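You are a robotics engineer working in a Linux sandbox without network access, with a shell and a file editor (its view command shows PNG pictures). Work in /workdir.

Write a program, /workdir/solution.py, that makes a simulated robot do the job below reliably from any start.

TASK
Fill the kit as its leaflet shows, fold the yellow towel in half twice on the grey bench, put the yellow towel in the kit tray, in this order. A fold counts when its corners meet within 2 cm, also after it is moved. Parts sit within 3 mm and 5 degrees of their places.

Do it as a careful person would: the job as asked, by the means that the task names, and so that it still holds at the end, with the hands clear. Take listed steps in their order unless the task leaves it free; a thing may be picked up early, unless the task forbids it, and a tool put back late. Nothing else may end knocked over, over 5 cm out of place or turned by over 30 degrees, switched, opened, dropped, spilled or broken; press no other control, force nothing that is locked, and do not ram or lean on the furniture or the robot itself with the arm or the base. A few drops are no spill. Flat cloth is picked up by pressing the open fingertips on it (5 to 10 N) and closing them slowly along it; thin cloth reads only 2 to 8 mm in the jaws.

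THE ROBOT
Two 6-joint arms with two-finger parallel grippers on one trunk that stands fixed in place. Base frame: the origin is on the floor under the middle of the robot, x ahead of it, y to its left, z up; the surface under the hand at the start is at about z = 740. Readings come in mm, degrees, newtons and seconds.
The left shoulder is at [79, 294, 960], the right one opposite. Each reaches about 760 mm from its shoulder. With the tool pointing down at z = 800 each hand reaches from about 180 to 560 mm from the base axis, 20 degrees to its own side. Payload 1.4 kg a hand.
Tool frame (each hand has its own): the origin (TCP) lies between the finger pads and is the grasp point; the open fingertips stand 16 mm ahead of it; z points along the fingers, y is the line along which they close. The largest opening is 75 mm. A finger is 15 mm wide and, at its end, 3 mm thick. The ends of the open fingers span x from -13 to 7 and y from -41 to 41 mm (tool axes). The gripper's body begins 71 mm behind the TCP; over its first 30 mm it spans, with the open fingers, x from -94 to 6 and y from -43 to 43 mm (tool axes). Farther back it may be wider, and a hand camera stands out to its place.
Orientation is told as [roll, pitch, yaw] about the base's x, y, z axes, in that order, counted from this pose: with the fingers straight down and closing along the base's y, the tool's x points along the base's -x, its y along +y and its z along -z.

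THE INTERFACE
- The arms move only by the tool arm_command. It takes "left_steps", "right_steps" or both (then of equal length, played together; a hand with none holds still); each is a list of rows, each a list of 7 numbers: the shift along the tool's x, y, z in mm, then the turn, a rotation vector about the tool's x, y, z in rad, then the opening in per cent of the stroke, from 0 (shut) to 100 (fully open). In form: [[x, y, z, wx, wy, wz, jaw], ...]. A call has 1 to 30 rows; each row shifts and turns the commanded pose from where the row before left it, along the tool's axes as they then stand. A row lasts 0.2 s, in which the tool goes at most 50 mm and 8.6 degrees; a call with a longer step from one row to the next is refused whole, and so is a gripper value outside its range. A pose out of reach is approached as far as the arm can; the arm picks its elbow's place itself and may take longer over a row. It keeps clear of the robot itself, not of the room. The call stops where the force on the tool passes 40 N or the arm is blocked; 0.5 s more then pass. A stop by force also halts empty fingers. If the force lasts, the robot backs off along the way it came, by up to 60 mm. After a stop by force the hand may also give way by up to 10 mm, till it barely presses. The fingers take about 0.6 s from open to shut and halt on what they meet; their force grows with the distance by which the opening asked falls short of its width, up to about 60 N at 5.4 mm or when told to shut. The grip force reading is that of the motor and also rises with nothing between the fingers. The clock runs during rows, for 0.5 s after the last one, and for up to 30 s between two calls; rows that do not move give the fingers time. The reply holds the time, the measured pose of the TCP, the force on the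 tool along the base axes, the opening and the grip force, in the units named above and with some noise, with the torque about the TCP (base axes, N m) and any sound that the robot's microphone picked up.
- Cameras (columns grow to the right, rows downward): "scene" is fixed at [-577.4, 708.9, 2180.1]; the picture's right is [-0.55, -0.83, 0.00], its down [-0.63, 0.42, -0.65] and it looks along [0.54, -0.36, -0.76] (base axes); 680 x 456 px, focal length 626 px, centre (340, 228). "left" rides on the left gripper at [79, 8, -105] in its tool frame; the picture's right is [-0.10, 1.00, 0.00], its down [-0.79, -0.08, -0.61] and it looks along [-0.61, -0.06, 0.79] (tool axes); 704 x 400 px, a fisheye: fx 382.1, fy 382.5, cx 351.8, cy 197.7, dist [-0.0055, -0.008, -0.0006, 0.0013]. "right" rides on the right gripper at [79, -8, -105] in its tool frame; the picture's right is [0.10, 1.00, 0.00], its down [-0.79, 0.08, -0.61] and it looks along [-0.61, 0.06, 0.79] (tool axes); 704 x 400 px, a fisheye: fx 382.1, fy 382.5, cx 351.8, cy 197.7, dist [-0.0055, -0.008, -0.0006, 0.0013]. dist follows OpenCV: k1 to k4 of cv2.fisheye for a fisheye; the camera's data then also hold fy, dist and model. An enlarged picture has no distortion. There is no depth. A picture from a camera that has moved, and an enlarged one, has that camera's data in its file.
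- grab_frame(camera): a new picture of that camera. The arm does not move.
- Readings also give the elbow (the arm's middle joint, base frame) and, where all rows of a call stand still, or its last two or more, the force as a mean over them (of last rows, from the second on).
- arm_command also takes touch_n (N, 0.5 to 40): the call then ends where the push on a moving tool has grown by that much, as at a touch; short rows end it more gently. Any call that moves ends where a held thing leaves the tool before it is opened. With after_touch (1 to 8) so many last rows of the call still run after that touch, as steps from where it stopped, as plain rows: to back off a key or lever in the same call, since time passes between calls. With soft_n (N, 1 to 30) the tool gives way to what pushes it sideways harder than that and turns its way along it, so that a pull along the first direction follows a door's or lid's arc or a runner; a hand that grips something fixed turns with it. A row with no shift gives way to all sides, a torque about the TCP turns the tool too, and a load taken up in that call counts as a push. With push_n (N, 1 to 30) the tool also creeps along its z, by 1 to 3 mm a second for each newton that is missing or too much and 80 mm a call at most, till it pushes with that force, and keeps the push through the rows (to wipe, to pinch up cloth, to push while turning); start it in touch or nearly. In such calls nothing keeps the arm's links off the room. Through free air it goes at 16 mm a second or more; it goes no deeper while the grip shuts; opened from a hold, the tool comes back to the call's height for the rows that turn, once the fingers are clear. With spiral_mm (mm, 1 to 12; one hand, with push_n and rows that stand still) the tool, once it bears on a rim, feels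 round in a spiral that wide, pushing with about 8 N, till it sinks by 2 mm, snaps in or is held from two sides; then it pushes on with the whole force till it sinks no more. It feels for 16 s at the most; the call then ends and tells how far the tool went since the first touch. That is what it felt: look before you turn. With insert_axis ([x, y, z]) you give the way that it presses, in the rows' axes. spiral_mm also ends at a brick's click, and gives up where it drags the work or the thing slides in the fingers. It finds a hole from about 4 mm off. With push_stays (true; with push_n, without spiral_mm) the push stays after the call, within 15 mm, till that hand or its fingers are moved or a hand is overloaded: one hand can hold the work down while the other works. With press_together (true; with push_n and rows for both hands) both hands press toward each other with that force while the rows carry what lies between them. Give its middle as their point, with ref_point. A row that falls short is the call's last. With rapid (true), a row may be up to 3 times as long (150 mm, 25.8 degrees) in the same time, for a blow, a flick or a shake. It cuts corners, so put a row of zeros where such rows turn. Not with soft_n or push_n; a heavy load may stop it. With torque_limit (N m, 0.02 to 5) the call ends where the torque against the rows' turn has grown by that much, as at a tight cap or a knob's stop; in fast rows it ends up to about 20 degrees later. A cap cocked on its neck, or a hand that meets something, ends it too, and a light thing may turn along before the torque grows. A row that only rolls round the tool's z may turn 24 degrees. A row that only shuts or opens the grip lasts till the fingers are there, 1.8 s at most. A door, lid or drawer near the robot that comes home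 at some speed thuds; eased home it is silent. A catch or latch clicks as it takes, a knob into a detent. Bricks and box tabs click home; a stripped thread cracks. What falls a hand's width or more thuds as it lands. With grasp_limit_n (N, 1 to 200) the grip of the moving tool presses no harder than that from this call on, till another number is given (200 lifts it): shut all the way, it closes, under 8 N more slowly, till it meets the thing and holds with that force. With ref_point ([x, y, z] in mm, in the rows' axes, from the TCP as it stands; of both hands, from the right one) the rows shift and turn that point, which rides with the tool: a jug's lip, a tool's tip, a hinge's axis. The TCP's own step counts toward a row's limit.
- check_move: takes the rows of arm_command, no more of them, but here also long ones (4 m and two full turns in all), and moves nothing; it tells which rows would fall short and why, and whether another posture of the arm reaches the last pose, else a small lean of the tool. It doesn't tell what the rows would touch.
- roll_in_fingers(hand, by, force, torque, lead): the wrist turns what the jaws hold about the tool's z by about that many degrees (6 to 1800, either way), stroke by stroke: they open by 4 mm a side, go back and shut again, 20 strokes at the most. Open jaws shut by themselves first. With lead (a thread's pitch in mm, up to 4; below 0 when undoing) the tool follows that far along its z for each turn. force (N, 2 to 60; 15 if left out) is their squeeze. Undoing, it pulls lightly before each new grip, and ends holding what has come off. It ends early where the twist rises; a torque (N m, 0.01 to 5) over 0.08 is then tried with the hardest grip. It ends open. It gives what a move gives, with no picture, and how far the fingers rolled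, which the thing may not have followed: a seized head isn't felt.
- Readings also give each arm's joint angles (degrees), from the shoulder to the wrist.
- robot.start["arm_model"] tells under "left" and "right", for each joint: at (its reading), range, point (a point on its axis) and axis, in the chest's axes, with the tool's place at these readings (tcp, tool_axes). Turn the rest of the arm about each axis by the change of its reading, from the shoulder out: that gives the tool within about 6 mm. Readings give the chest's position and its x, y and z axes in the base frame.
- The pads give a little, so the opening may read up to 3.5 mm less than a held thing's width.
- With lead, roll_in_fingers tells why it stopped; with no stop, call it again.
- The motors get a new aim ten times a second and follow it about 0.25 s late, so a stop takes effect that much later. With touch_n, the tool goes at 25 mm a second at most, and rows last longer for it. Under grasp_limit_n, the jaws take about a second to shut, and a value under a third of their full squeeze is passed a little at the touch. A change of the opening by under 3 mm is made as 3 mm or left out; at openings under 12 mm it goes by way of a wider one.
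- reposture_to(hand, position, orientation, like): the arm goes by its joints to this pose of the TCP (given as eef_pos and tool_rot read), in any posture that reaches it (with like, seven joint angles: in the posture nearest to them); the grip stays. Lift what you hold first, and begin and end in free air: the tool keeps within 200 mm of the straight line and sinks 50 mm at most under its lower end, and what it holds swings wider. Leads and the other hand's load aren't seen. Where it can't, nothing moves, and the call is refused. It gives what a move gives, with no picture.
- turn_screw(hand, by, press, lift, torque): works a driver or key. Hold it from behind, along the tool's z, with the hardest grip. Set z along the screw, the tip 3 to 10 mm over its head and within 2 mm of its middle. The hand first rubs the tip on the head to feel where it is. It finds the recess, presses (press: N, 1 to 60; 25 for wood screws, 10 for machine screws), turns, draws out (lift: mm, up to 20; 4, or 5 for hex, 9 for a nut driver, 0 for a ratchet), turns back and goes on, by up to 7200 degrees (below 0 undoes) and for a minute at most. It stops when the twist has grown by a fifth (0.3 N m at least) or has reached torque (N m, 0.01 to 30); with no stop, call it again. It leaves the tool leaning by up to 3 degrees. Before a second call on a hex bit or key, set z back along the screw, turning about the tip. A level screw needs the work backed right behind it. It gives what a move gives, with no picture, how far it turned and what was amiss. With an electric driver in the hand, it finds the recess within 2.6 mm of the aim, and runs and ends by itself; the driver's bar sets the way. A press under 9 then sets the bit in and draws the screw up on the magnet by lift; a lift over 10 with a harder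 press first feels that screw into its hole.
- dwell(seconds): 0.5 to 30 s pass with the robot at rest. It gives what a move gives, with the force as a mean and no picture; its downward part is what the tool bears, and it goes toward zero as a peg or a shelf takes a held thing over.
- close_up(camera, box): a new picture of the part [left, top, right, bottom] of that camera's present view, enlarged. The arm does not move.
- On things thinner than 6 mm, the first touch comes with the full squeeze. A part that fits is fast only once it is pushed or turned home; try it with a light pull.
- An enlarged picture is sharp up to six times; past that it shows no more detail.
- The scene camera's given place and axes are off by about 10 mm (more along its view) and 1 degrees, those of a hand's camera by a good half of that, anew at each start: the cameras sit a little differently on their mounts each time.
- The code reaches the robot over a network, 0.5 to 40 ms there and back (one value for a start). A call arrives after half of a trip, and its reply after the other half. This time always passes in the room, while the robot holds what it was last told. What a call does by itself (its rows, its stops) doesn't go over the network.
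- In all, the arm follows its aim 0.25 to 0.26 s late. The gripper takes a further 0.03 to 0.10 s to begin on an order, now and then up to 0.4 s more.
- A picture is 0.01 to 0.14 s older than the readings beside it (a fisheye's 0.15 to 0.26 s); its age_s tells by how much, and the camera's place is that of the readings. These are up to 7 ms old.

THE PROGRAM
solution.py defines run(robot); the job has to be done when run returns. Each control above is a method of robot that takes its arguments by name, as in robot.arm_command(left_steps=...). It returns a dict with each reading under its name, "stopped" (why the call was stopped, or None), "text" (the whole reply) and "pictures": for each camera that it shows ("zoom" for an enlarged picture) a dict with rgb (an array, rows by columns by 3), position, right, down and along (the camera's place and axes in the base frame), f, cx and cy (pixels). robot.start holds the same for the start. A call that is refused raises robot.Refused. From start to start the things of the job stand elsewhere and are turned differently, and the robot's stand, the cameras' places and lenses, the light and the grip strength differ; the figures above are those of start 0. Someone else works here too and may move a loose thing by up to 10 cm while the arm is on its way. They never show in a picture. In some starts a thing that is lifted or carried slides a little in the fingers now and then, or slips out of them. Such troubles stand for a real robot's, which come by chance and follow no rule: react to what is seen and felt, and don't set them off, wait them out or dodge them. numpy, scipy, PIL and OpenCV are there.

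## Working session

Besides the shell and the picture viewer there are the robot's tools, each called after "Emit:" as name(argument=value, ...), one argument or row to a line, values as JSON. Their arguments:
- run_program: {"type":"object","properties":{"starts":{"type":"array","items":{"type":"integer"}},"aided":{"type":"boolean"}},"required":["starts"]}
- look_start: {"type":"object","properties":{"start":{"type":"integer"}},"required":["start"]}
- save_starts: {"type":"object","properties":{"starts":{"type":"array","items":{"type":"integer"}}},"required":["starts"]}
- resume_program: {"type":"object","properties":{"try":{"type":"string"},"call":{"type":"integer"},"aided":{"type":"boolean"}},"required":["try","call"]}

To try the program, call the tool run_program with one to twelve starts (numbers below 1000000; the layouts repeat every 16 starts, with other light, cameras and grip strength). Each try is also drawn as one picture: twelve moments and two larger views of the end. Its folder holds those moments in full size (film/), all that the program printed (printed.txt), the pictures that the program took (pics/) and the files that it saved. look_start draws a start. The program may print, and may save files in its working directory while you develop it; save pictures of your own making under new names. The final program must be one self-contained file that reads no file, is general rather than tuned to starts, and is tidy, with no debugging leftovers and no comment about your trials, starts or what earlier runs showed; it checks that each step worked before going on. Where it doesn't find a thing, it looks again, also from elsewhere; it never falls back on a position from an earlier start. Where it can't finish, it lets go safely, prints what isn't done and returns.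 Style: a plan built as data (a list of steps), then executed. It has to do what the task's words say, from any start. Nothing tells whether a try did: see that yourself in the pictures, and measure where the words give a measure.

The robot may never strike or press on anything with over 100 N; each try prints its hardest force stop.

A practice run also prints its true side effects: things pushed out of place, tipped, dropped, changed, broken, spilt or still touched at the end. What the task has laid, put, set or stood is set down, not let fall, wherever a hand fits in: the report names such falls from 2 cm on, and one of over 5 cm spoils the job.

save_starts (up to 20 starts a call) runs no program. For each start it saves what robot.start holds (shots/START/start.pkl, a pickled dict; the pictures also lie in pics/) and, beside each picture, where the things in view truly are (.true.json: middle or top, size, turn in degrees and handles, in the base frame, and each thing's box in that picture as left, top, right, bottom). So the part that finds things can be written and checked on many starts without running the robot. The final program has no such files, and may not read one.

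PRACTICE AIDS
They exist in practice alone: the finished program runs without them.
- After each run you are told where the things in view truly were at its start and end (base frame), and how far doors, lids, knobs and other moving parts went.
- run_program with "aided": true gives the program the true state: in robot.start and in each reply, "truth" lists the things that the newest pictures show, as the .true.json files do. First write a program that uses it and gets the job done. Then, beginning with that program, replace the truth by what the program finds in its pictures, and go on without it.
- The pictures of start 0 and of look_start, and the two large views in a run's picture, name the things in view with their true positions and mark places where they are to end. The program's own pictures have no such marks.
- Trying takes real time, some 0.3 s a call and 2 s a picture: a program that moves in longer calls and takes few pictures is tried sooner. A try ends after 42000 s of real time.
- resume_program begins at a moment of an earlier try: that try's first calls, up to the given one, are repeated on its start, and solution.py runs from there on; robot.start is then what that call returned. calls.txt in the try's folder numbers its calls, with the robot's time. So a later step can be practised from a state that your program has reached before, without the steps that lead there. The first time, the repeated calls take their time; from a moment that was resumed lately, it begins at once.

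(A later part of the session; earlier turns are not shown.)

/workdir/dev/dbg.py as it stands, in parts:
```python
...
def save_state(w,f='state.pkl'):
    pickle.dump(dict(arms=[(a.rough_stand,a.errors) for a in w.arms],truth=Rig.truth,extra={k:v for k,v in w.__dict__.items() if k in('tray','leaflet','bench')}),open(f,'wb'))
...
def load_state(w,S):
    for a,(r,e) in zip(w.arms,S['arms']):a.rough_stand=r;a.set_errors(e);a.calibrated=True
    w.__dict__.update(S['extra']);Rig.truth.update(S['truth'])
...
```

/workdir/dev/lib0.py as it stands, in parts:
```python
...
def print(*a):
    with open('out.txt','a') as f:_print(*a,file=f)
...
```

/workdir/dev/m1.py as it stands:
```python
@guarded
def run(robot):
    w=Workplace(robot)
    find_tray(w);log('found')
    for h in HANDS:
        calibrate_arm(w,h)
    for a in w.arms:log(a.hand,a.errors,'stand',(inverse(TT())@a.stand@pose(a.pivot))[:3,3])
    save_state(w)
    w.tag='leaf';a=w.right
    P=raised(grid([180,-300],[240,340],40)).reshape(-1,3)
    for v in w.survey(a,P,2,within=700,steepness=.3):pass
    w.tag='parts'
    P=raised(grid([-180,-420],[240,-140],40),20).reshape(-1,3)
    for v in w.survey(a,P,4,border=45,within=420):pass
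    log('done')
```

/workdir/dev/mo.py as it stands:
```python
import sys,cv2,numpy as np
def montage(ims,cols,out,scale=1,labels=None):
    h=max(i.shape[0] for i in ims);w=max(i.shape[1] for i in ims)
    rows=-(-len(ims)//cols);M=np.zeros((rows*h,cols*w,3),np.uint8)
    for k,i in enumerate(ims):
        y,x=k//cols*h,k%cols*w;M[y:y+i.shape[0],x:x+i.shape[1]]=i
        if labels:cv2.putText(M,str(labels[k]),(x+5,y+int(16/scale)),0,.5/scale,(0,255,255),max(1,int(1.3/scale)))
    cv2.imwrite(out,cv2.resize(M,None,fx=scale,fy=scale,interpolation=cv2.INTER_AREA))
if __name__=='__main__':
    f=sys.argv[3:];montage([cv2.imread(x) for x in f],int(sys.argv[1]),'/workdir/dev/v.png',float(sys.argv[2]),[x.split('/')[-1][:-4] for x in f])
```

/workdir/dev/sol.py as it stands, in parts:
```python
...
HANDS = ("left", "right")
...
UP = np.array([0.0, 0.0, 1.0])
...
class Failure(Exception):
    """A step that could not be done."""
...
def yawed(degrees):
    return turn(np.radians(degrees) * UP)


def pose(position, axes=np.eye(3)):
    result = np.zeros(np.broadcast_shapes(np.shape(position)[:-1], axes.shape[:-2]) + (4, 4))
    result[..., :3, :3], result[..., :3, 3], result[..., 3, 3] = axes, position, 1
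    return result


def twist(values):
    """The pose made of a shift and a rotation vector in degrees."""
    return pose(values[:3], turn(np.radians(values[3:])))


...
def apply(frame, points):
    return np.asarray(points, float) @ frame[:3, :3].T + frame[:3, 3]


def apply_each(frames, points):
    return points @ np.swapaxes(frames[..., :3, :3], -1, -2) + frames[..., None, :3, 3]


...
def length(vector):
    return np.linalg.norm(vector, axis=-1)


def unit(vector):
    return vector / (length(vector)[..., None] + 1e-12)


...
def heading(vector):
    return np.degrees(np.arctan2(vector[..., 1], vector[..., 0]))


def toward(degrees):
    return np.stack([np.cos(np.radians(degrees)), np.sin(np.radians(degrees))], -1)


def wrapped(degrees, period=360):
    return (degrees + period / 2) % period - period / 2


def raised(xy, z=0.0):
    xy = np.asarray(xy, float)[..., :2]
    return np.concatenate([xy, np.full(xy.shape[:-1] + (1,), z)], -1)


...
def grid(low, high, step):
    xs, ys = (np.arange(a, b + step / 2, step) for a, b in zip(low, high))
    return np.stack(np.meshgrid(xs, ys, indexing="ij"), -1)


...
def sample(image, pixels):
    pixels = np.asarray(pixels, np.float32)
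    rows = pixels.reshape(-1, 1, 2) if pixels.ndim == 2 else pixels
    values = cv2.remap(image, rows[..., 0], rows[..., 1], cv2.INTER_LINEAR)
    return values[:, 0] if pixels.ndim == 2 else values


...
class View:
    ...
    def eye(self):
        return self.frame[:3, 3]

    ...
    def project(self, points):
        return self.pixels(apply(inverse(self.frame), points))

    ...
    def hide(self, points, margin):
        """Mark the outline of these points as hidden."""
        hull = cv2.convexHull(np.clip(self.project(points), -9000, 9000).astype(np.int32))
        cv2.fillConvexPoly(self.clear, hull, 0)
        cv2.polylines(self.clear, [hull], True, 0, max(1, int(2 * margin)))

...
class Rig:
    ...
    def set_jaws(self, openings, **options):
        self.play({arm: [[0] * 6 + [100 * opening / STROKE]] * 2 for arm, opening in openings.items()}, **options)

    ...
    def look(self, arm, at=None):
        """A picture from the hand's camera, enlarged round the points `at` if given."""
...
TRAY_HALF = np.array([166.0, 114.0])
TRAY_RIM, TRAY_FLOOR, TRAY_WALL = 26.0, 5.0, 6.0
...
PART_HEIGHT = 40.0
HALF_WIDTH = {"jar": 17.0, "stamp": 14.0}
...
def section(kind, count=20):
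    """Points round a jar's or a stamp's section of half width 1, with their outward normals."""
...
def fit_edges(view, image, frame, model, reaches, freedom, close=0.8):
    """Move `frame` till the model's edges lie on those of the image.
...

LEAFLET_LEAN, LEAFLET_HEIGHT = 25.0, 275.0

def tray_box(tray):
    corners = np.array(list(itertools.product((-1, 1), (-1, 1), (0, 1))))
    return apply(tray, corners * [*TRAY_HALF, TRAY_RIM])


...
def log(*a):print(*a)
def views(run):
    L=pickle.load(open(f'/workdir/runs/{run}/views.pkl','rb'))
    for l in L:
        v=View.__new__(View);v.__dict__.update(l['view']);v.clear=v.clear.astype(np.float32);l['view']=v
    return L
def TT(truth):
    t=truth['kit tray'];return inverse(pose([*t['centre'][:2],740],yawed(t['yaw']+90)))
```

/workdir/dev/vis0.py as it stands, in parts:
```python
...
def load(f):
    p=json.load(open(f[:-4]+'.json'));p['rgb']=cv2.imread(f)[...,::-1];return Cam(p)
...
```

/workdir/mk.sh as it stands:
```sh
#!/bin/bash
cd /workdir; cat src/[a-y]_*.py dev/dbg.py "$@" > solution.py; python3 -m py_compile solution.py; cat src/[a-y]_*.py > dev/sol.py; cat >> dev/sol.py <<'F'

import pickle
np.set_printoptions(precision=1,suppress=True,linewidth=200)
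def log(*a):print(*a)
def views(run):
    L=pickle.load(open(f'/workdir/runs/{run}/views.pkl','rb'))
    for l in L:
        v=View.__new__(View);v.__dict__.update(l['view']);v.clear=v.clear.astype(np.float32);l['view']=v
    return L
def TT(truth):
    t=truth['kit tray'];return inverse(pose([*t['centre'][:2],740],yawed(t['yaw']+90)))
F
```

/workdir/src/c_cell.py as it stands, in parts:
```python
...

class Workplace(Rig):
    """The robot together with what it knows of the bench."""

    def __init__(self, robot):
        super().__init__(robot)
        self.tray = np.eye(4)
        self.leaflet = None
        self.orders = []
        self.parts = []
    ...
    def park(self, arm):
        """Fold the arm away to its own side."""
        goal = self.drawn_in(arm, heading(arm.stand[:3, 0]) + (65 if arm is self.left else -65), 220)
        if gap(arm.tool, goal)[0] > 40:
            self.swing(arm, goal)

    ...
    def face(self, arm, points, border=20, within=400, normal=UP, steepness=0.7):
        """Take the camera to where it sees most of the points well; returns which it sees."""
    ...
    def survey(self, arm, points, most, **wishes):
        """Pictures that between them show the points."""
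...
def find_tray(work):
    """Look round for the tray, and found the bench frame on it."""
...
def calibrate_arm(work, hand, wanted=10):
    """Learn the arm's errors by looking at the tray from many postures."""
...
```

View /workdir/dev/v.png

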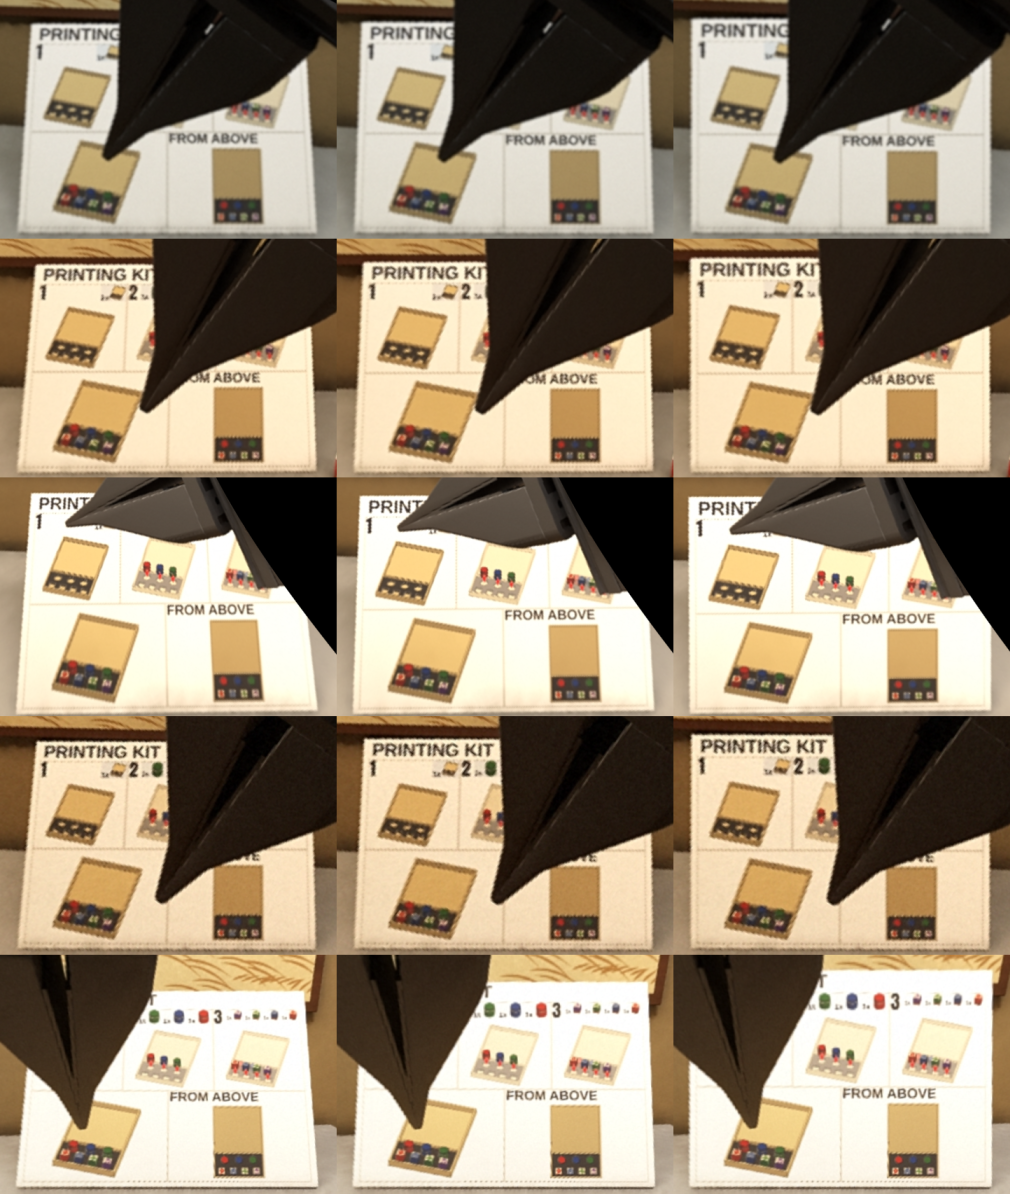

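```bash
cd /workdir && sed -i 's/LEAFLET_LEAN, LEAFLET_HEIGHT = 25.0/LEAFLET_LEAN, LEAFLET_HEIGHT = 30.0/' src/d_leaflet.py && cat > src/e_parts.py <<'E'


# ---------------------------------------------------------------- finding the parts

@dataclass(eq=False)
class Part:
    """A jar or a stamp. Its frame stands in the middle of its foot."""

    kind: str
    tint: np.ndarray
    frame: np.ndarray
    motif: np.ndarray

    @property
    def place(self):
        return self.frame[:2, 3]

    def is_like(self, other):
        return self.kind == other.kind and self.tint @ other.tint > np.cos(np.radians(24))


def chroma(colours):
    """Where colours lie on the colour wheel: hue as the direction, saturation as the length."""
    return colours @ toward(np.array([0, 120, 240])) / (colours.max(-1, keepdims=True) + 0.08)


def balanced(view, bench):
    """The picture in units of the bench's own grey."""
    colours, seen = view.colours(raised(grid(*bench, 8)))
    colours = colours[seen] if seen.sum() > 50 else view.rgb.reshape(-1, 3)
    blueness = (colours[:, 2] + 1.0) / (colours[:, 0] + 1.0)
    greyest = colours[(blueness >= np.percentile(blueness, 60)) & (blueness <= np.percentile(blueness, 90))]
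    return (cv2.GaussianBlur(view.rgb, (0, 0), 0.6) / np.median(greyest, 0)).astype(np.float32)


def describe(image, view, frame, height=PART_HEIGHT, scale=1.0):
    """The part that stands on `frame`, judged by its top."""
    points = raised(grid([-12, -12], [12, 12], 0.5), height)
    top = sample(image, view.project(apply(frame, points)))
    wheel = chroma(top)
    inner = length(points[..., :2]) < 12
    pale, dark = np.percentile(top.min(-1)[inner], [90, 10])
    return Part("stamp" if pale - dark > 0.35 else "jar", unit(wheel[inner].sum(0)), frame, top.min(-1))


def parts_in(view, bench):
    """The upright parts that this picture shows whole."""
    image = balanced(view, bench)
    ground = cv2.medianBlur(np.uint8(np.clip(100 * image.min(-1), 60, 125)), 121) / 100
    solid = (length(chroma(image)) > 0.17) | (image.min(-1) > 1.2 * ground) | (image.max(-1) < 0.3)
    solid = cv2.morphologyEx(np.uint8(solid), cv2.MORPH_CLOSE, np.ones((3, 3))).astype(np.float32)
    places = grid(*bench, 1.0)
    pixels = [view.project(raised(places, z)) for z in (2, 14, 26, PART_HEIGHT - 1)]
    plain = np.min([sample(view.clear, level) for level in pixels], 0) > 0.99
    standing = plain & (np.min([sample(solid, level) for level in pixels], 0) > 0.5)
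    standing = cv2.morphologyEx(np.uint8(ndimage.binary_fill_holes(standing)), cv2.MORPH_OPEN, np.ones((3, 3)))
    margin = cv2.distanceTransform(np.uint8(plain), cv2.DIST_L2, 3)
    parts = []
    for outline in cv2.findContours(standing, cv2.RETR_EXTERNAL, cv2.CHAIN_APPROX_NONE)[0]:
        cells = outline[:, 0, ::-1]
        middle, sides, yaw = cv2.minAreaRect(np.float32(cells))
        if 23 < min(sides) and max(sides) < 40 and margin[tuple(cells.T)].min() > 1.5:
            parts.append(describe(image, view, pose(raised(bench[0] + np.array(middle)), yawed(yaw))))
    view.dbg = (solid, standing)
    return parts
E
./mk.sh dev/m1.py; cd dev; cat > t6.py <<'E'
from sol import *
from mo import montage
import os,sys,time
ims=[];bench=np.array([[-195,-430],[400,-110.]])
for r in sys.argv[1:]:
    for v in [v for v in views(r) if v['tag'] in('parts','leaf')]:
        v['view'].hide(tray_box(np.eye(4)),2);t0=time.time();P=parts_in(v['view'],bench);t=v['truth'];T={n:(apply(TT(t),x['centre'])[:2],x['yaw']) for n,x in t.items() if 'jar' in n or 'stamp' in n}
        s=[]
        for p in P:
            n=min(T,key=lambda n:length(T[n][0]-p.place));s.append(f"{n[0]}{n.split()[-1][0]}{'' if n.endswith(p.kind) else '!!'} {length(T[n][0]-p.place):.1f} h{heading(p.tint):.0f}"+(f" y{wrapped(heading(p.frame[:3,0])-T[n][1],90):.0f}" if p.kind=='stamp' else ''))
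        print(r[4:],v['tag'],*sorted(s),sep='|')
        im=v['view'].rgb[...,::-1].copy();im[v['view'].dbg[0]<.5]//=3
        for p in P:cv2.circle(im,tuple(int(x) for x in v['view'].project(apply(p.frame,[0,0,40]))),6,(0,255,255),-1)
        ims.append(im)
print(time.time()-t0)
montage(ims,5,'v.png',.45)
E
python3 t6.py 034_start{0,13,5,7} 021_start12
```

```text
start0|leaf|gj 3.5 h118|gs 0.6 h116 y-2
start0|parts|bj 1.8 h-132|bs!! 2.7 h-135|gs 3.2 h117 y-1|ps 2.2 h-94 y1|rj 3.8 h-2|rs 1.8 h4 y-1
start0|parts
start0|parts|bj 0.7 h-132|bs 1.1 h-135 y-3|gj 2.2 h122|gs 3.2 h115 y-1|rj 2.6 h-1|rs 0.3 h5 y-0
start0|parts|bs 1.2 h-135 y-0|ps 2.3 h-92 y0|rj 3.2 h2|rs 0.7 h7 y-0
start13|leaf|gs 2.6 h132 y-1|rj 1.6 h4
start13|parts|bj 4.0 h-132|gj 4.3 h120|gs 1.3 h132 y-0|ps 0.5 h-109 y-0|rj 1.8 h4
start13|parts|gj 5.6 h114|gj!! 210.0 h26 y12
start13|parts|bs 0.8 h-137 y-1|gj 4.5 h117|gs 1.5 h129 y-1|ps 1.0 h-106 y1
start13|parts
start5|leaf|gj 5.8 h115|ps 1.4 h-110 y-1|rj 3.8 h3|rs 1.5 h2 y2
start5|leaf
start5|parts|bs 3.0 h-137 y-1
start5|parts|bj 2.7 h-132|gj 7.3 h116|rj 4.3 h3
start5|parts|bj 1.5 h-131|gj 3.5 h117
start5|parts|bj 1.5 h-131
start7|leaf|bs!! 1.3 h-136|gs 1.1 h126 y1|ps 0.8 h-110 y0|rj 1.1 h5
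start7|parts|bj 4.7 h-132|bs 3.2 h-137 y-1|gj 3.2 h126|gs 2.4 h128 y-0|rj 2.1 h4
start7|parts|rj 1.1 h4|rs 2.0 h5 y-1
start7|parts|bs 1.5 h-137 y-1|gj 3.0 h125|ps 0.9 h-95 y0
start7|parts|gj 2.1 h116|gs 1.6 h127 y1|rj 3.5 h5
start12|parts|gj 3.9 h109
start12|parts|gj 7.8 h110|gs 3.6 h119 y0|ps 3.6 h-98 y2
start12|parts|rs 4.9 h3 y1
start12|leaf
start12|leaf
0.16947722434997559
```

View /workdir/dev/v.png

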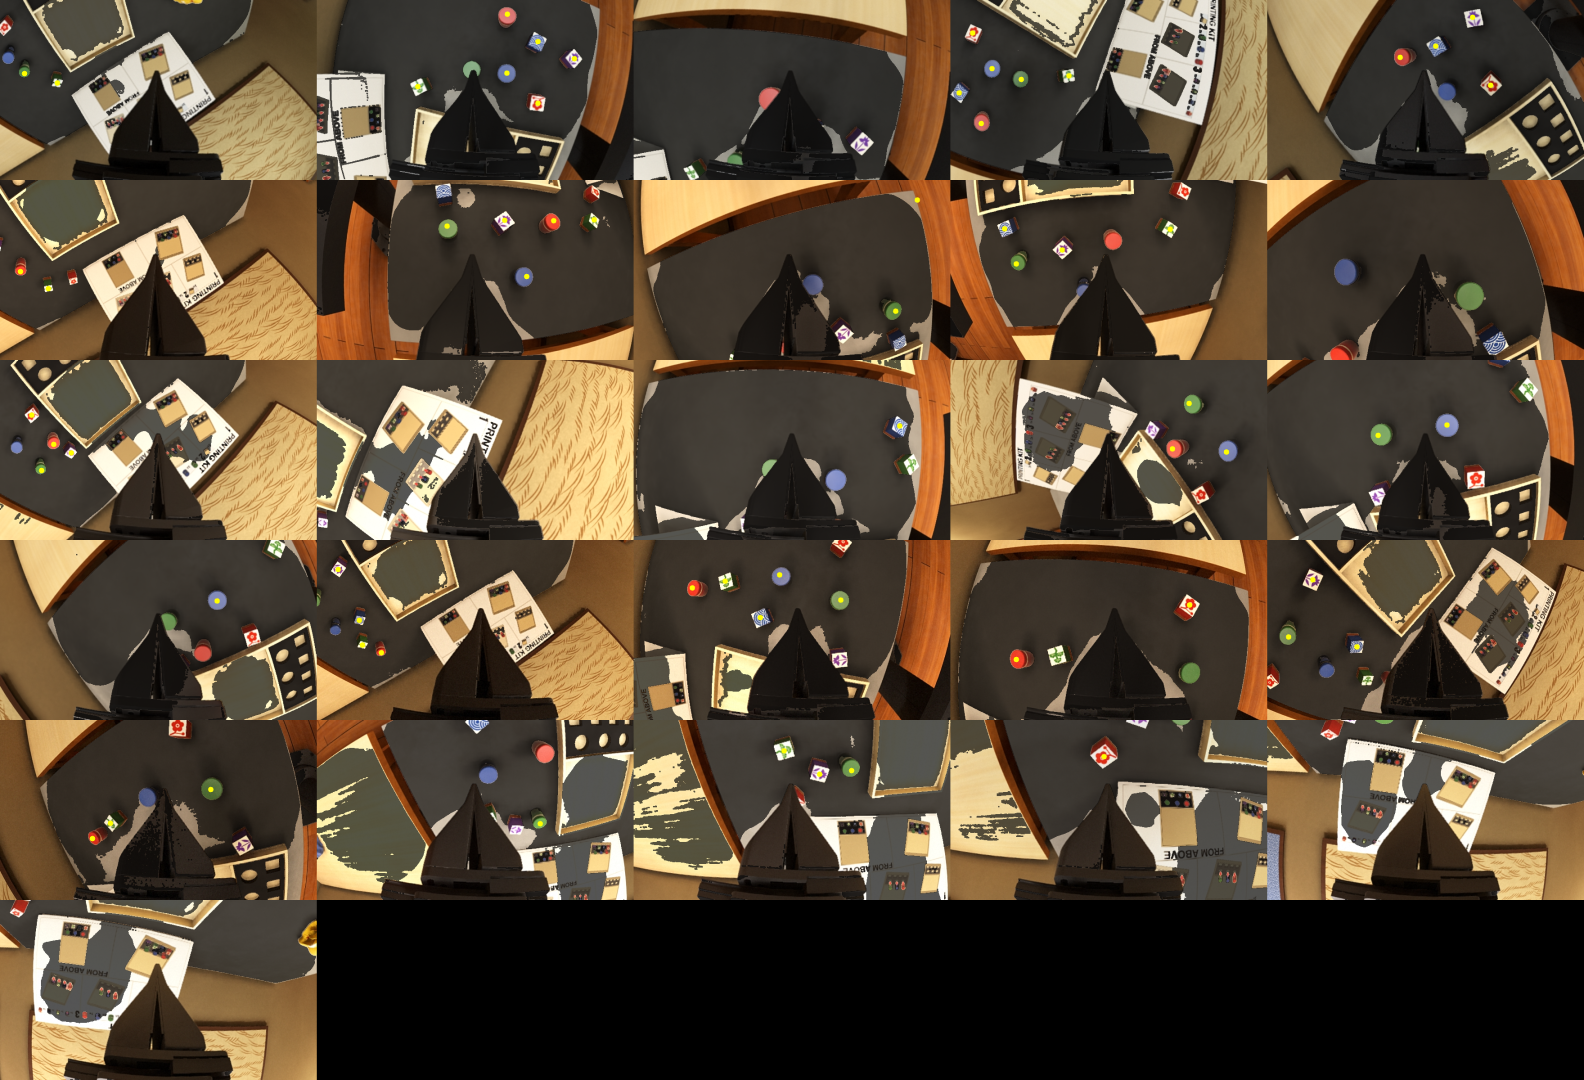

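```bash
cd /workdir && python3 - <<'E'
s=open('src/e_parts.py').read()
a=s.index("def describe(")
s=s[:a]+'''def top_outline(kind, count=40):
    shape, normals = section(kind, count)
    return np.c_[raised(HALF_WIDTH[kind] * shape, PART_HEIGHT), raised(normals)]


def outline_scores(plan, kind, yaw):
    """How well the outline of a part's top fits at each cell of a plan with 1 mm cells."""
    outline = top_outline(kind, 20).reshape(-1, 2, 3) @ yawed(yaw).T
    total, edges = 0, {}
    for (x, y, _), normal in outline:
        direction = round(float(heading(normal))) % 180
        if direction not in edges:
            c, s = toward(direction).tolist()
            step = np.sqrt(abs(c * c * plan[0] + 2 * c * s * plan[1] + s * s * plan[2]))
            edges[direction] = step / (step + 0.05)
        total = total + np.roll(edges[direction], (-round(x), -round(y)), (0, 1))
    return total / len(outline)


def describe(kind, frame, colours_at):
    """A part with the tint and the motif of its top; `colours_at` gives the colours of points."""
    points = raised(grid([-12, -12], [12, 12], 0.5), PART_HEIGHT)
    top = colours_at(apply(frame, points))
    return Part(kind, chroma(top)[length(points[..., :2]) < 13].mean(0), frame, top.min(-1))


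def parts_in(view, bench, foot=0.0):
    """The upright parts, with their feet at that height, whose tops this picture shows."""
    image = balanced(view, bench)
    logarithm = np.log(image + 0.25)
    places = raised(grid(*bench, 1.0), foot)
    pixels = view.project(places + PART_HEIGHT * UP)
    along_x, along_y = np.gradient(cv2.GaussianBlur(sample(logarithm, pixels), (0, 0), 0.7), axis=(0, 1))
    plain = cv2.erode(sample(view.clear, pixels), np.ones((5, 5)))
    plan = [plain * np.sum(a * b, -1) for a, b in ((along_x, along_x), (along_x, along_y), (along_y, along_y))]
    shapes = [("jar", 0)] + [("stamp", yaw) for yaw in range(0, 90, 6)]
    scores = np.array([outline_scores(plan, *shape) for shape in shapes])
    best = scores.max(0)
    peaks = np.argwhere((best > 0.5) & (best == ndimage.maximum_filter(best, 9)))
    parts = []
    for row, column in sorted(peaks.tolist(), key=lambda cell: -best[tuple(cell)])[:60]:
        kind, yaw = shapes[np.argmax(scores[:, row, column])]
        frame, fitting, _ = fit_edges(view, 100 * logarithm, pose(places[row, column], yawed(yaw)),
                                      lambda eye: top_outline(kind), (3, 2), [3, 3, 0, 0, 0, 5], 1.2)
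        part = describe(kind, frame, lambda points: sample(image, view.project(points)))
        dark, pale = np.percentile(part.motif[6:-6, 6:-6], [10, 90])
        part.dbg = (best[row, column], fitting, dark, pale)
        plausible = pale > 0.7 and pale - dark > 0.2 if kind == "stamp" else pale - dark < 0.15
        if plausible and fitting >= 30 and length(part.tint) > 0.08:
            if all(length(part.place - other.place) > 26 for other in parts):
                parts.append(part)
    return parts
'''
s=s.replace("self.tint @ other.tint >","unit(self.tint) @ unit(other.tint) >")
open('src/e_parts.py','w').write(s)
s=open('dev/t6.py').read()
s=s.replace("v['view'].hide(tray_box(np.eye(4)),2);","").replace(";im[v['view'].dbg[0]<.5]//=3","").replace('''h{heading(p.tint):.0f}"''','''h{heading(p.tint):.0f} {length(p.tint):.2f} s{p.dbg[0]:.2f} {p.dbg[1]}"''')
open('dev/t6.py','w').write(s)
E
./mk.sh dev/m1.py; cd dev; python3 t6.py 034_start{0,13,5,7} 021_start12
```

```text
start0|leaf|bj 2.1 h-134 0.46 s0.72 40|gj 2.7 h118 0.37 s0.72 38|gs 2.0 h117 0.15 s0.72 39 y-0
start0|parts|bj 1.7 h-132 0.35 s0.69 40|bs 2.0 h-135 0.31 s0.79 38 y-1|gs 2.9 h118 0.16 s0.79 37 y-1|ps 1.8 h-95 0.19 s0.84 39 y1|rj 1.8 h-2 0.41 s0.73 40|rs 1.6 h4 0.40 s0.84 37 y-1
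start0|parts
start0|parts|bj 0.1 h-132 0.34 s0.67 40|bs 1.2 h-134 0.28 s0.79 38 y-1|gs 1.7 h117 0.17 s0.79 35 y-2|rj 1.1 h-2 0.44 s0.73 40|rs 1.2 h5 0.39 s0.86 38 y-1
start0|parts|bs 0.8 h-135 0.32 s0.79 34 y-1|ps 0.4 h-92 0.19 s0.86 40 y0|rj 0.7 h2 0.61 s0.80 38|rs 1.2 h8 0.45 s0.86 32 y-1
start13|leaf|gs 4.0 h138 0.16 s0.75 38 y0|rj 3.6 h4 0.67 s0.79 37
start13|parts|bj 1.1 h-132 0.45 s0.78 40|bs 0.2 h-137 0.37 s0.86 37 y-1|gj 1.0 h120 0.26 s0.73 40|gs 1.7 h137 0.18 s0.82 38 y-1|ps 0.9 h-111 0.26 s0.84 40 y0|rj 1.1 h4 0.65 s0.83 37
start13|parts|bs 1.3 h-138 0.34 s0.88 39 y0|gj 1.0 h114 0.37 s0.76 38
start13|parts|bs 0.5 h-137 0.35 s0.80 32 y-1|gj 0.5 h116 0.36 s0.79 38|gs 1.1 h134 0.19 s0.82 39 y0|ps 0.9 h-108 0.23 s0.87 40 y0|rj 0.3 h1 0.53 s0.67 35
start13|parts|bj 0.9 h-132 0.48 s0.83 37
start5|leaf|bj 1.5 h-132 0.43 s0.72 40|gj 0.6 h116 0.36 s0.73 38|ps 0.5 h-111 0.20 s0.78 38 y0|rj 0.4 h3 0.57 s0.74 40|rs 1.6 h0 0.30 s0.82 38 y-1
start5|leaf|ps 2.2 h-79 0.12 s0.79 38 y2
start5|parts|bs 2.1 h-136 0.34 s0.77 30 y1
start5|parts|bj 0.8 h-131 0.37 s0.74 40|gj 2.4 h116 0.31 s0.77 40|ps 1.4 h-104 0.25 s0.86 34 y2|rj 2.2 h3 0.51 s0.77 39|rs 1.1 h7 0.42 s0.91 37 y-2
start5|parts|bj 1.8 h-131 0.36 s0.72 40|gj 0.5 h118 0.29 s0.74 39|gs 2.2 h134 0.17 s0.80 35 y-1
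start5|parts|bj 1.2 h-131 0.37 s0.71 40|rj 2.8 h2 0.55 s0.72 32|rs 1.8 h3 0.36 s0.89 37 y-1
start7|leaf|bj 1.8 h-133 0.53 s0.78 39|bj!! 32.4 h-126 0.18 s0.73 31 y19|bs 1.7 h-136 0.32 s0.77 39 y0|gs 1.9 h131 0.19 s0.81 39 y1|ps 1.1 h-112 0.25 s0.87 40 y1|rj 4.2 h4 0.71 s0.77 38
start7|parts|bj 2.2 h-132 0.39 s0.75 40|bs 3.3 h-137 0.38 s0.82 31 y-0|gj 2.4 h126 0.22 s0.72 40|gs 3.0 h132 0.20 s0.85 39 y-0|rj 3.9 h4 0.70 s0.83 38
start7|parts|gs 2.0 h130 0.21 s0.77 34 y-1|rj 2.1 h4 0.69 s0.84 37|rs 1.6 h4 0.37 s0.87 38 y-1
start7|parts|bj 0.2 h-132 0.52 s0.81 40|bs 1.2 h-137 0.37 s0.81 38 y0|gj 1.1 h125 0.23 s0.73 38|ps 0.8 h-97 0.21 s0.91 40 y0
start7|parts|gj 1.1 h117 0.33 s0.76 39|gs 1.1 h131 0.20 s0.85 39 y-1|ps 0.4 h-86 0.19 s0.93 40 y0|rj 1.6 h5 0.72 s0.83 40
start12|parts|bj 1.2 h-132 0.42 s0.69 34|gj 1.3 h109 0.39 s0.75 38|rj 1.7 h3 0.46 s0.78 39
start12|parts|gj 4.0 h110 0.32 s0.75 39|gs 2.7 h123 0.17 s0.84 39 y-0|ps 3.2 h-99 0.22 s0.85 40 y-1
start12|parts|rs 4.6 h3 0.40 s0.85 35 y1
start12|leaf|gj!! 117.2 h37 0.13 s0.75 31 y-3|gj!! 126.8 h16 0.15 s0.76 33 y-5|rs 3.8 h0 0.24 s0.74 34 y1
start12|leaf|rs 3.5 h4 0.25 s0.71 34 y2
0.19465374946594238
```

View /workdir/dev/v.png

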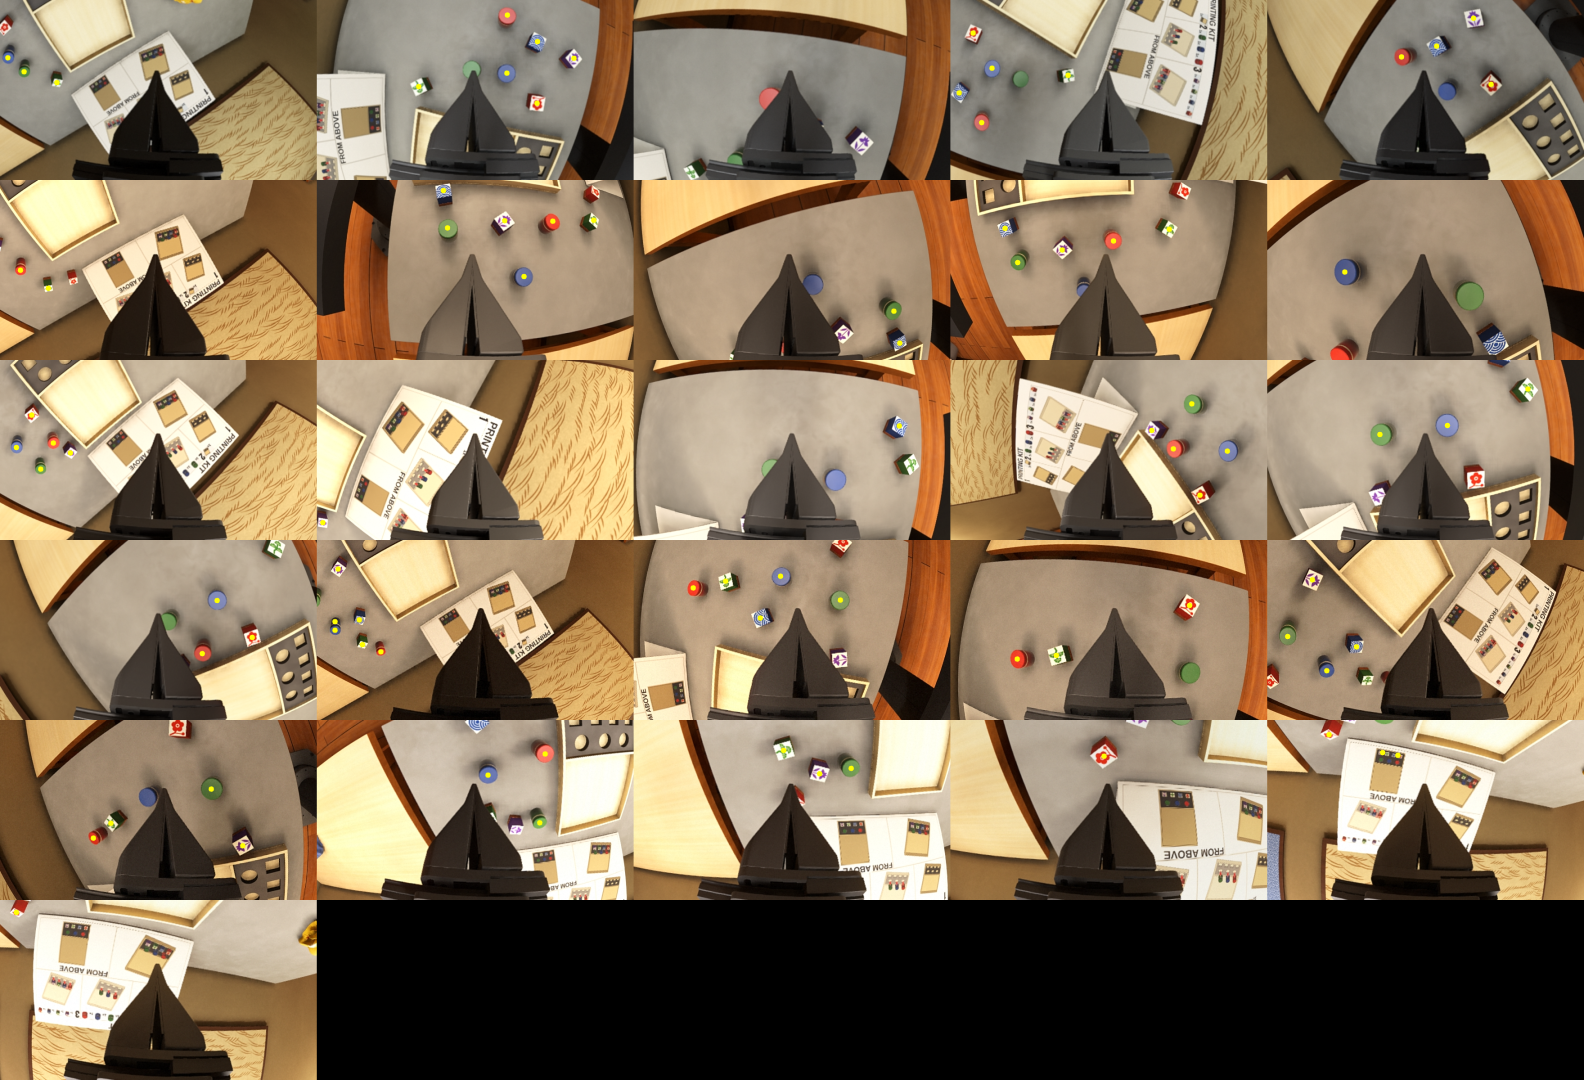

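```bash
cd /workdir && git init -q . 2>/dev/null; printf 'runs\nshots\npics\nstart0\n*.png\n*.pkl\n__pycache__\n' > .gitignore; rm src/d_leaflet.py; mv src/e_parts.py src/d_parts.py; python3 - <<'E'
s=open('src/d_parts.py').read()
a=s.index("def describe(")
s=s[:a]+'''def describe(kind, frame, colours_at):
    """A part with the tint and the motif of its top; `colours_at` gives the colours of points."""
    points = raised(grid([-12, -12], [12, 12], 0.5), PART_HEIGHT)
    top = colours_at(apply(frame, points))
    tints = chroma(top)[length(points[..., :2]) < 12]
    return Part(kind, np.average(tints, 0, length(tints) ** 3 + 1e-9), frame, top.min(-1))


def parts_in(view, area, foot=0.0):
    """The upright parts in that area, with their feet at that height, whose tops the picture shows."""
    image = balanced(view)
    logarithm = np.log(image + 0.25)
    places = raised(grid(*area, 1.0), foot)
    pixels = view.project(places + PART_HEIGHT * UP)
    along_x, along_y = np.gradient(cv2.GaussianBlur(sample(logarithm, pixels), (0, 0), 0.7), axis=(0, 1))
    plain = cv2.erode(sample(view.clear, pixels), np.ones((3, 3)))
    plan = [plain * np.sum(a * b, -1) for a, b in ((along_x, along_x), (along_x, along_y), (along_y, along_y))]
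    colourful = length(cv2.blur(chroma(sample(image, pixels)), (21, 21)))
    found = []
    for kind, yaws, least in (("jar", [0], 0.17), ("stamp", range(0, 90, 6), 0.08)):
        scores = np.array([outline_scores(plan, kind, yaw) for yaw in yaws])
        best = scores.max(0) * (colourful > least)
        peaks = np.argwhere((best > 0.5) & (best == ndimage.maximum_filter(best, 7)))
        for row, column in sorted(peaks.tolist(), key=lambda cell: -best[tuple(cell)])[:50]:
            guess = pose(places[row, column], yawed(yaws[np.argmax(scores[:, row, column])]))
            frame, fitting, _ = fit_edges(view, 100 * logarithm, guess, lambda eye: top_outline(kind),
                                          (3, 2), [3, 3, 0, 0, 0, 5], 1.2)
            part = describe(kind, frame, lambda points: sample(image, view.project(points)))
            dark, pale = np.percentile(part.motif[5:-5, 5:-5], [4, 96])
            part.dbg = (best[row, column], fitting, dark, pale)
            if fitting >= 28 and (pale > max(0.7, dark + 0.25) if kind == "stamp" else pale < 1.2 * dark + 0.08):
                found.append((best[row, column] + fitting / 100, part))
    parts = []
    for _, part in sorted(found, key=lambda entry: -entry[0]):
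        if all(length(part.place - other.place) > 26 for other in parts):
            parts.append(part)
    return parts
'''
s=s.replace('''def balanced(view, bench):
    """The picture in units of the bench's own grey."""
    colours, seen = view.colours(raised(grid(*bench, 8)))
''','''def balanced(view):
    """The picture in units of the bench's own grey."""
    points = grid(*BENCH, 8)
    colours, seen = view.colours(raised(points))
    seen &= (abs(points[..., 1]) > TRAY_HALF[1] + 20) & (points[..., 0] < 220)
''').replace("(blueness, 60)","(blueness, 40)").replace("(blueness, 90)","(blueness, 80)")
open('src/d_parts.py','w').write(s)
s=open('src/c_cell.py').read()
s=s.replace('''class Workplace(Rig):''','''BENCH = np.array([[-200.0, -440.0], [420.0, 800.0]])
LEAFLET_LEAN, LEAFLET_HEIGHT = 30.0, 275.0


class Workplace(Rig):''')
open('src/c_cell.py','w').write(s)
s=open('dev/dbg.py').read()
s+='''
import os,hashlib
def startup(robot):
    w=Workplace(robot);key=hashlib.md5(robot.start['pictures']['scene']['rgb'][::40,::40].tobytes()[:0]+repr((robot.start['pictures']['scene']['position'],robot.start['left_eef_pos'])).encode()).hexdigest()[:8];f=f'/workdir/dev/cal/{key}.pkl'
    if os.path.exists(f):
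        load_state(w,pickle.load(open(f,'rb')));w.set_jaws({a:0 for a in w.arms});w.park(w.left)
    else:
        find_tray(w)
        for h in HANDS:calibrate_arm(w,h)
        save_state(w,f)
    return w
'''
open('dev/dbg.py','w').write(s)
E
mkdir -p dev/cal
cat > src/e_leaflet.py <<'E'


# ---------------------------------------------------------------- the leaflet

def tray_box(tray):
    corners = np.array(list(itertools.product((-1, 1), (-1, 1), (0, 1))))
    return apply(tray, corners * [*TRAY_HALF, TRAY_RIM])


def leaflet_foot(views):
    """The longest straight step from grey to white behind the tray: its frame and half its length."""
    along = np.arange(BENCH[0, 1], 560.0, 4.0)
    lines = np.array([pose([x, 0, 0], yawed(yaw)) for x in range(160, 360, 2) for yaw in range(-20, 21)])
    gain, count = 0, 0
    for view in views:
        (grey, near), (white, far) = (view.colours(apply_each(lines, along[:, None] * [0, 1, 0] + [x, 0, 0]))
                                      for x in (-6, 4))
        rise = np.log((white + 1.0) / (grey + 1.0)).min(-1)
        gain, count = gain + near * far * np.clip(rise - 0.14, -0.1, 0.1), count + near * far
    total = np.cumsum(np.where(count, gain / np.maximum(count, 1), -0.005), 1)
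    line, last = np.unravel_index(np.argmax(total - np.minimum.accumulate(total, 1)), total.shape)
    first = np.argmin(total[line, :last + 1])
    return lines[line] @ pose([0, (along[first] + along[last]) / 2, 0]), (along[last] - along[first]) / 2


def find_leaflet(work):
    """Find where the leaflet stands, so that it can be read and kept clear of."""
    views = []
    for middle in (60, -60, 180, 0):
        strip = raised(grid([190, middle - 300], [290, middle + 300], 50)).reshape(-1, 3)
        for view in work.survey(work.right, strip, 2, within=750, steepness=0.3):
            view.hide(tray_box(work.tray), 2)
            views.append(view)
        foot, half_width = leaflet_foot(views)
        if half_width > 195:
            work.leaflet = foot, half_width
            return
    raise Failure("the leaflet was not found")


def drawn_foam(view, board, quarter):
    """The corners (on the board) of the dark foam in the plan that this quarter of the leaflet shows."""
    points = grid(*quarter, 0.25)
    colours, seen = view.colours(apply(board, raised(points)))
    dark = seen & (cv2.GaussianBlur(colours[..., 0], (0, 0), 1) < 0.42 * np.percentile(colours[..., 0], 90))
    dark = cv2.morphologyEx(np.uint8(ndimage.binary_fill_holes(dark)), cv2.MORPH_OPEN, np.ones((9, 9)))
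    outlines = cv2.findContours(dark, cv2.RETR_EXTERNAL, cv2.CHAIN_APPROX_SIMPLE)[0]
    if not outlines:
        return None
    corners = quarter[0] + 0.25 * cv2.boxPoints(cv2.minAreaRect(max(outlines, key=cv2.contourArea)))[:, ::-1]
    return apply(board, raised(corners[np.argsort(heading(corners - corners.mean(0)))]))


def read_leaflet(work):
    """Read from the leaflet's plan which part goes into which pocket, and which way round."""
    arm, (foot, half_width) = work.right, work.leaflet
    board = foot @ twist([0, 0, 0, 0, LEAFLET_LEAN - 90, 0])
    quarter = np.array([[2, 30 - half_width], [130, -25]])
    marks = apply(board, raised(grid(*quarter, 30))).reshape(-1, 3)
    for within in (330, 400, 480):
        work.face(arm, marks, within=within, normal=board[:3, 2], steepness=0.6)
        corners = drawn_foam(work.look(arm, marks), board, quarter)
        if corners is None:
            continue
        view = work.look(arm, corners + 0.3 * (corners - corners.mean(0)))
        corners = drawn_foam(view, board, quarter)
        log(corners)
        return
E
cat > dev/m1.py <<'E'
@guarded
def run(robot):
    w=startup(robot)
    w.tag='leaf';find_leaflet(w);save_state(w);w.tag='read';read_leaflet(w)
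E
./mk.sh dev/m1.py; cd dev; python3 t6.py 034_start{0,13,5,7} 021_start12 | sed 's/ s0\.[0-9]* / /g'
```

```text
start0|leaf|bj 2.1 h-133 0.47 40|gj 2.7 h120 0.37 38|gs 2.0 h113 0.25 39 y-0|rs 15.4 h5 0.66 29 y-1
start0|parts|bj 1.7 h-132 0.36 40|bs 2.0 h-135 0.34 38 y-1|gs 2.9 h112 0.33 37 y-1|ps 1.8 h-93 0.38 39 y1|rj 1.8 h-2 0.41 40|rs 1.6 h5 0.69 37 y-1
start0|parts
start0|parts|bj 0.1 h-132 0.35 40|bs 1.2 h-134 0.32 38 y-1|gs 1.7 h112 0.33 35 y-2|rj 1.1 h-2 0.44 40|rs 1.2 h5 0.68 38 y-1
start0|parts|bs 0.8 h-135 0.36 34 y-1|ps 0.4 h-92 0.42 40 y0|rj 0.7 h2 0.61 38|rs 1.2 h5 0.73 32 y-1
start13|leaf|gs 4.0 h116 0.25 38 y0|rj 3.6 h4 0.67 37
start13|parts|bj 1.1 h-132 0.45 40|bs 0.2 h-136 0.40 37 y-1|gj 1.0 h121 0.26 40|gs 1.7 h116 0.29 38 y-1|ps 0.9 h-95 0.40 40 y0|rj 1.1 h4 0.64 37
start13|parts|bs 1.3 h-137 0.36 38 y0|gj 1.0 h114 0.37 38
start13|parts|bs 0.5 h-136 0.38 32 y-1|gj 0.5 h117 0.36 38|gs 1.1 h112 0.33 39 y0|ps 0.9 h-92 0.40 40 y0|rj 0.3 h1 0.53 34
start13|parts|bj 1.0 h-132 0.48 37|gj 1.6 h118 0.29 28
start5|leaf|bj 1.5 h-132 0.43 40|gj 0.6 h116 0.37 38|ps 0.6 h-99 0.28 37 y0|rj 0.4 h3 0.57 40|rs 1.6 h6 0.65 38 y-1
start5|leaf|ps 2.3 h-104 0.29 38 y2
start5|parts|bs 2.1 h-136 0.37 30 y1|gs 1.7 h113 0.31 29 y-0
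start5|parts|bj 0.8 h-131 0.37 40|gj 2.4 h117 0.31 40|ps 1.4 h-95 0.37 34 y2|rj 2.2 h3 0.51 39|rs 1.1 h5 0.72 37 y-2
start5|parts|bj 1.8 h-131 0.37 40|gj 0.5 h118 0.29 39|gs 2.2 h112 0.33 35 y-1|rs 1.5 h6 0.71 32 y0
start5|parts|bj 1.2 h-132 0.37 40|gs 1.3 h111 0.34 31 y0|rj 2.8 h2 0.55 32|rs 1.8 h6 0.71 37 y-1
start7|leaf|bj 1.8 h-132 0.53 39|bj!! 32.4 h-130 0.33 31 y19|bs 1.7 h-136 0.34 39 y0|gs 1.9 h113 0.30 39 y1|ps 1.1 h-97 0.37 40 y1|rj 4.2 h4 0.71 38
start7|parts|bj 2.2 h-132 0.40 40|bs 3.3 h-137 0.42 31 y-0|gj 2.4 h128 0.23 40|gs 3.0 h111 0.36 39 y-0|rj 3.9 h4 0.70 37
start7|parts|gj 1.1 h118 0.34 28|gs 2.1 h108 0.39 34 y-0|rj 2.1 h4 0.69 37|rs 1.6 h6 0.75 38 y-1
start7|parts|bj 0.2 h-132 0.52 40|bs 1.2 h-137 0.39 38 y0|gj 1.1 h125 0.23 38|ps 0.8 h-87 0.45 40 y0
start7|parts|gj 1.1 h117 0.33 39|gs 1.1 h111 0.37 39 y-1|ps 0.4 h-86 0.46 40 y0|rj 1.6 h5 0.72 40
start12|parts|bj 1.1 h-132 0.43 34|gj 1.3 h110 0.39 38|rj 1.7 h2 0.46 39
start12|parts|gj 4.0 h111 0.33 39|gj!! 147.7 h14 0.34 30 y7|gs 2.7 h107 0.35 39 y-0|ps 3.2 h-88 0.40 40 y-1
start12|parts|gj!! 140.9 h12 0.39 28 y-7|rs 4.6 h6 0.73 35 y1
start12|leaf|gj!! 117.1 h55 0.16 31 y-3|gj!! 126.8 h13 0.34 33 y-5|rs 3.8 h5 0.53 34 y1
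start12|leaf|gj!! 117.8 h46 0.16 37 y-18|gj!! 128.2 h12 0.34 33 y-16|rs 3.6 h5 0.48 34 y3
0.2548367977142334
```

Emit:
run_program(
  starts=[7,12],
  aided=true,
)

```text
start 7: the program ran to its end; ended at 146 s after 57 calls; force stops 0; side effects: none; picture: runs/035_start7/film.png
truly, at the start (base frame, mm): red plum stamp middle [451.0, -370.0, 760.0], turned 154.0 degrees; blue wave stamp middle [568.0, -199.0, 760.0], turned -55.0 degrees; green pine stamp middle [654.0, -255.0, 760.0], turned 27.0 degrees; purple iris stamp middle [410.0, -156.0, 760.0], turned -72.0 degrees; red ink jar middle [733.0, -232.0, 760.0], turned -146.0 degrees; blue ink jar middle [547.0, -281.0, 760.0], turned 126.0 degrees; green ink jar middle [435.0, -262.0, 760.0], turned 105.0 degrees; yellow towel middle [435.0, 380.0, 759.0], its own corners [[459.0, 392.0, 741.0], [424.0, 289.0, 741.0], [448.0, 324.0, 782.0], [360.0, 477.0, 741.0]], 24% lying open; grey bench top [635.0, 180.0, 740.0], turned 90.0 degrees; kit tray top [549.0, -5.0, 745.0], turned 90.0 degrees; kit tray middle [495.0, -5.0, 753.0], turned -90.0 degrees
truly, at the end (base frame, mm): red plum stamp middle [451.0, -370.0, 760.0], turned 154.0 degrees; blue wave stamp middle [568.0, -199.0, 760.0], turned -55.0 degrees; green pine stamp middle [654.0, -255.0, 760.0], turned 27.0 degrees; purple iris stamp middle [410.0, -156.0, 760.0], turned -72.0 degrees; red ink jar middle [733.0, -232.0, 760.0], turned -146.0 degrees; blue ink jar middle [547.0, -281.0, 760.0], turned 126.0 degrees; green ink jar middle [435.0, -262.0, 760.0], turned 105.0 degrees; yellow towel middle [435.0, 380.0, 759.0], its own corners [[459.0, 392.0, 741.0], [424.0, 289.0, 741.0], [448.0, 324.0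, 782.0], [360.0, 477.0, 741.0]], 24% lying open; grey bench top [635.0, 180.0, 740.0], turned 90.0 degrees; kit tray top [549.0, -5.0, 745.0], turned 90.0 degrees; kit tray middle [495.0, -5.0, 753.0], turned -90.0 degrees; kit leaflet middle [834.0, 150.0, 873.0], turned -84.0 degrees

start 12: the program ran to its end; ended at 150 s after 59 calls; force stops 0; side effects: none; picture: runs/035_start12/film.png
truly, at the start (base frame, mm): red plum stamp middle [544.0, -384.0, 760.0], turned -145.0 degrees; blue wave stamp middle [236.0, -366.0, 760.0], turned -152.0 degrees; green pine stamp middle [437.0, -390.0, 760.0], turned 10.0 degrees; purple iris stamp middle [486.0, -334.0, 760.0], turned -20.0 degrees; red ink jar middle [313.0, -261.0, 760.0], turned 162.0 degrees; blue ink jar middle [334.0, -370.0, 760.0], turned -70.0 degrees; green ink jar middle [480.0, -277.0, 760.0], turned 2.0 degrees; yellow towel middle [368.0, 324.0, 759.0], its own corners [[394.0, 341.0, 741.0], [380.0, 239.0, 746.0], [397.0, 271.0, 793.0], [275.0, 432.0, 741.0]], 26% lying open; grey bench top [535.0, 80.0, 740.0], turned 90.0 degrees; kit tray top [449.0, -105.0, 745.0], turned 90.0 degrees; kit tray middle [395.0, -105.0, 753.0], turned -90.0 degrees
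truly, at the end (base frame, mm): red plum stamp middle [544.0, -384.0, 760.0], turned -145.0 degrees; blue wave stamp middle [236.0, -366.0, 760.0], turned -152.0 degrees; green pine stamp middle [437.0, -390.0, 760.0], turned 10.0 degrees; purple iris stamp middle [486.0, -334.0, 760.0], turned -20.0 degrees; red ink jar middle [313.0, -261.0, 760.0], turned 162.0 degrees; blue ink jar middle [334.0, -370.0, 760.0], turned -70.0 degrees; green ink jar middle [480.0, -277.0, 760.0], turned 2.0 degrees; yellow towel middle [368.0, 324.0, 759.0], its own corners [[394.0, 341.0, 741.0], [380.0, 239.0, 746.0], [397.0, 271.0, 793.0], [275.0, 432.0, 741.0]], 26% lying open; grey bench top [535.0, 80.0, 740.0], turned 90.0 degrees; kit tray top [449.0, -105.0, 745.0], turned 90.0 degrees; kit tray middle [395.0, -105.0, 753.0], turned -90.0 degrees; kit leaflet middle [728.0, -167.0, 873.0], turned -96.0 degrees
```

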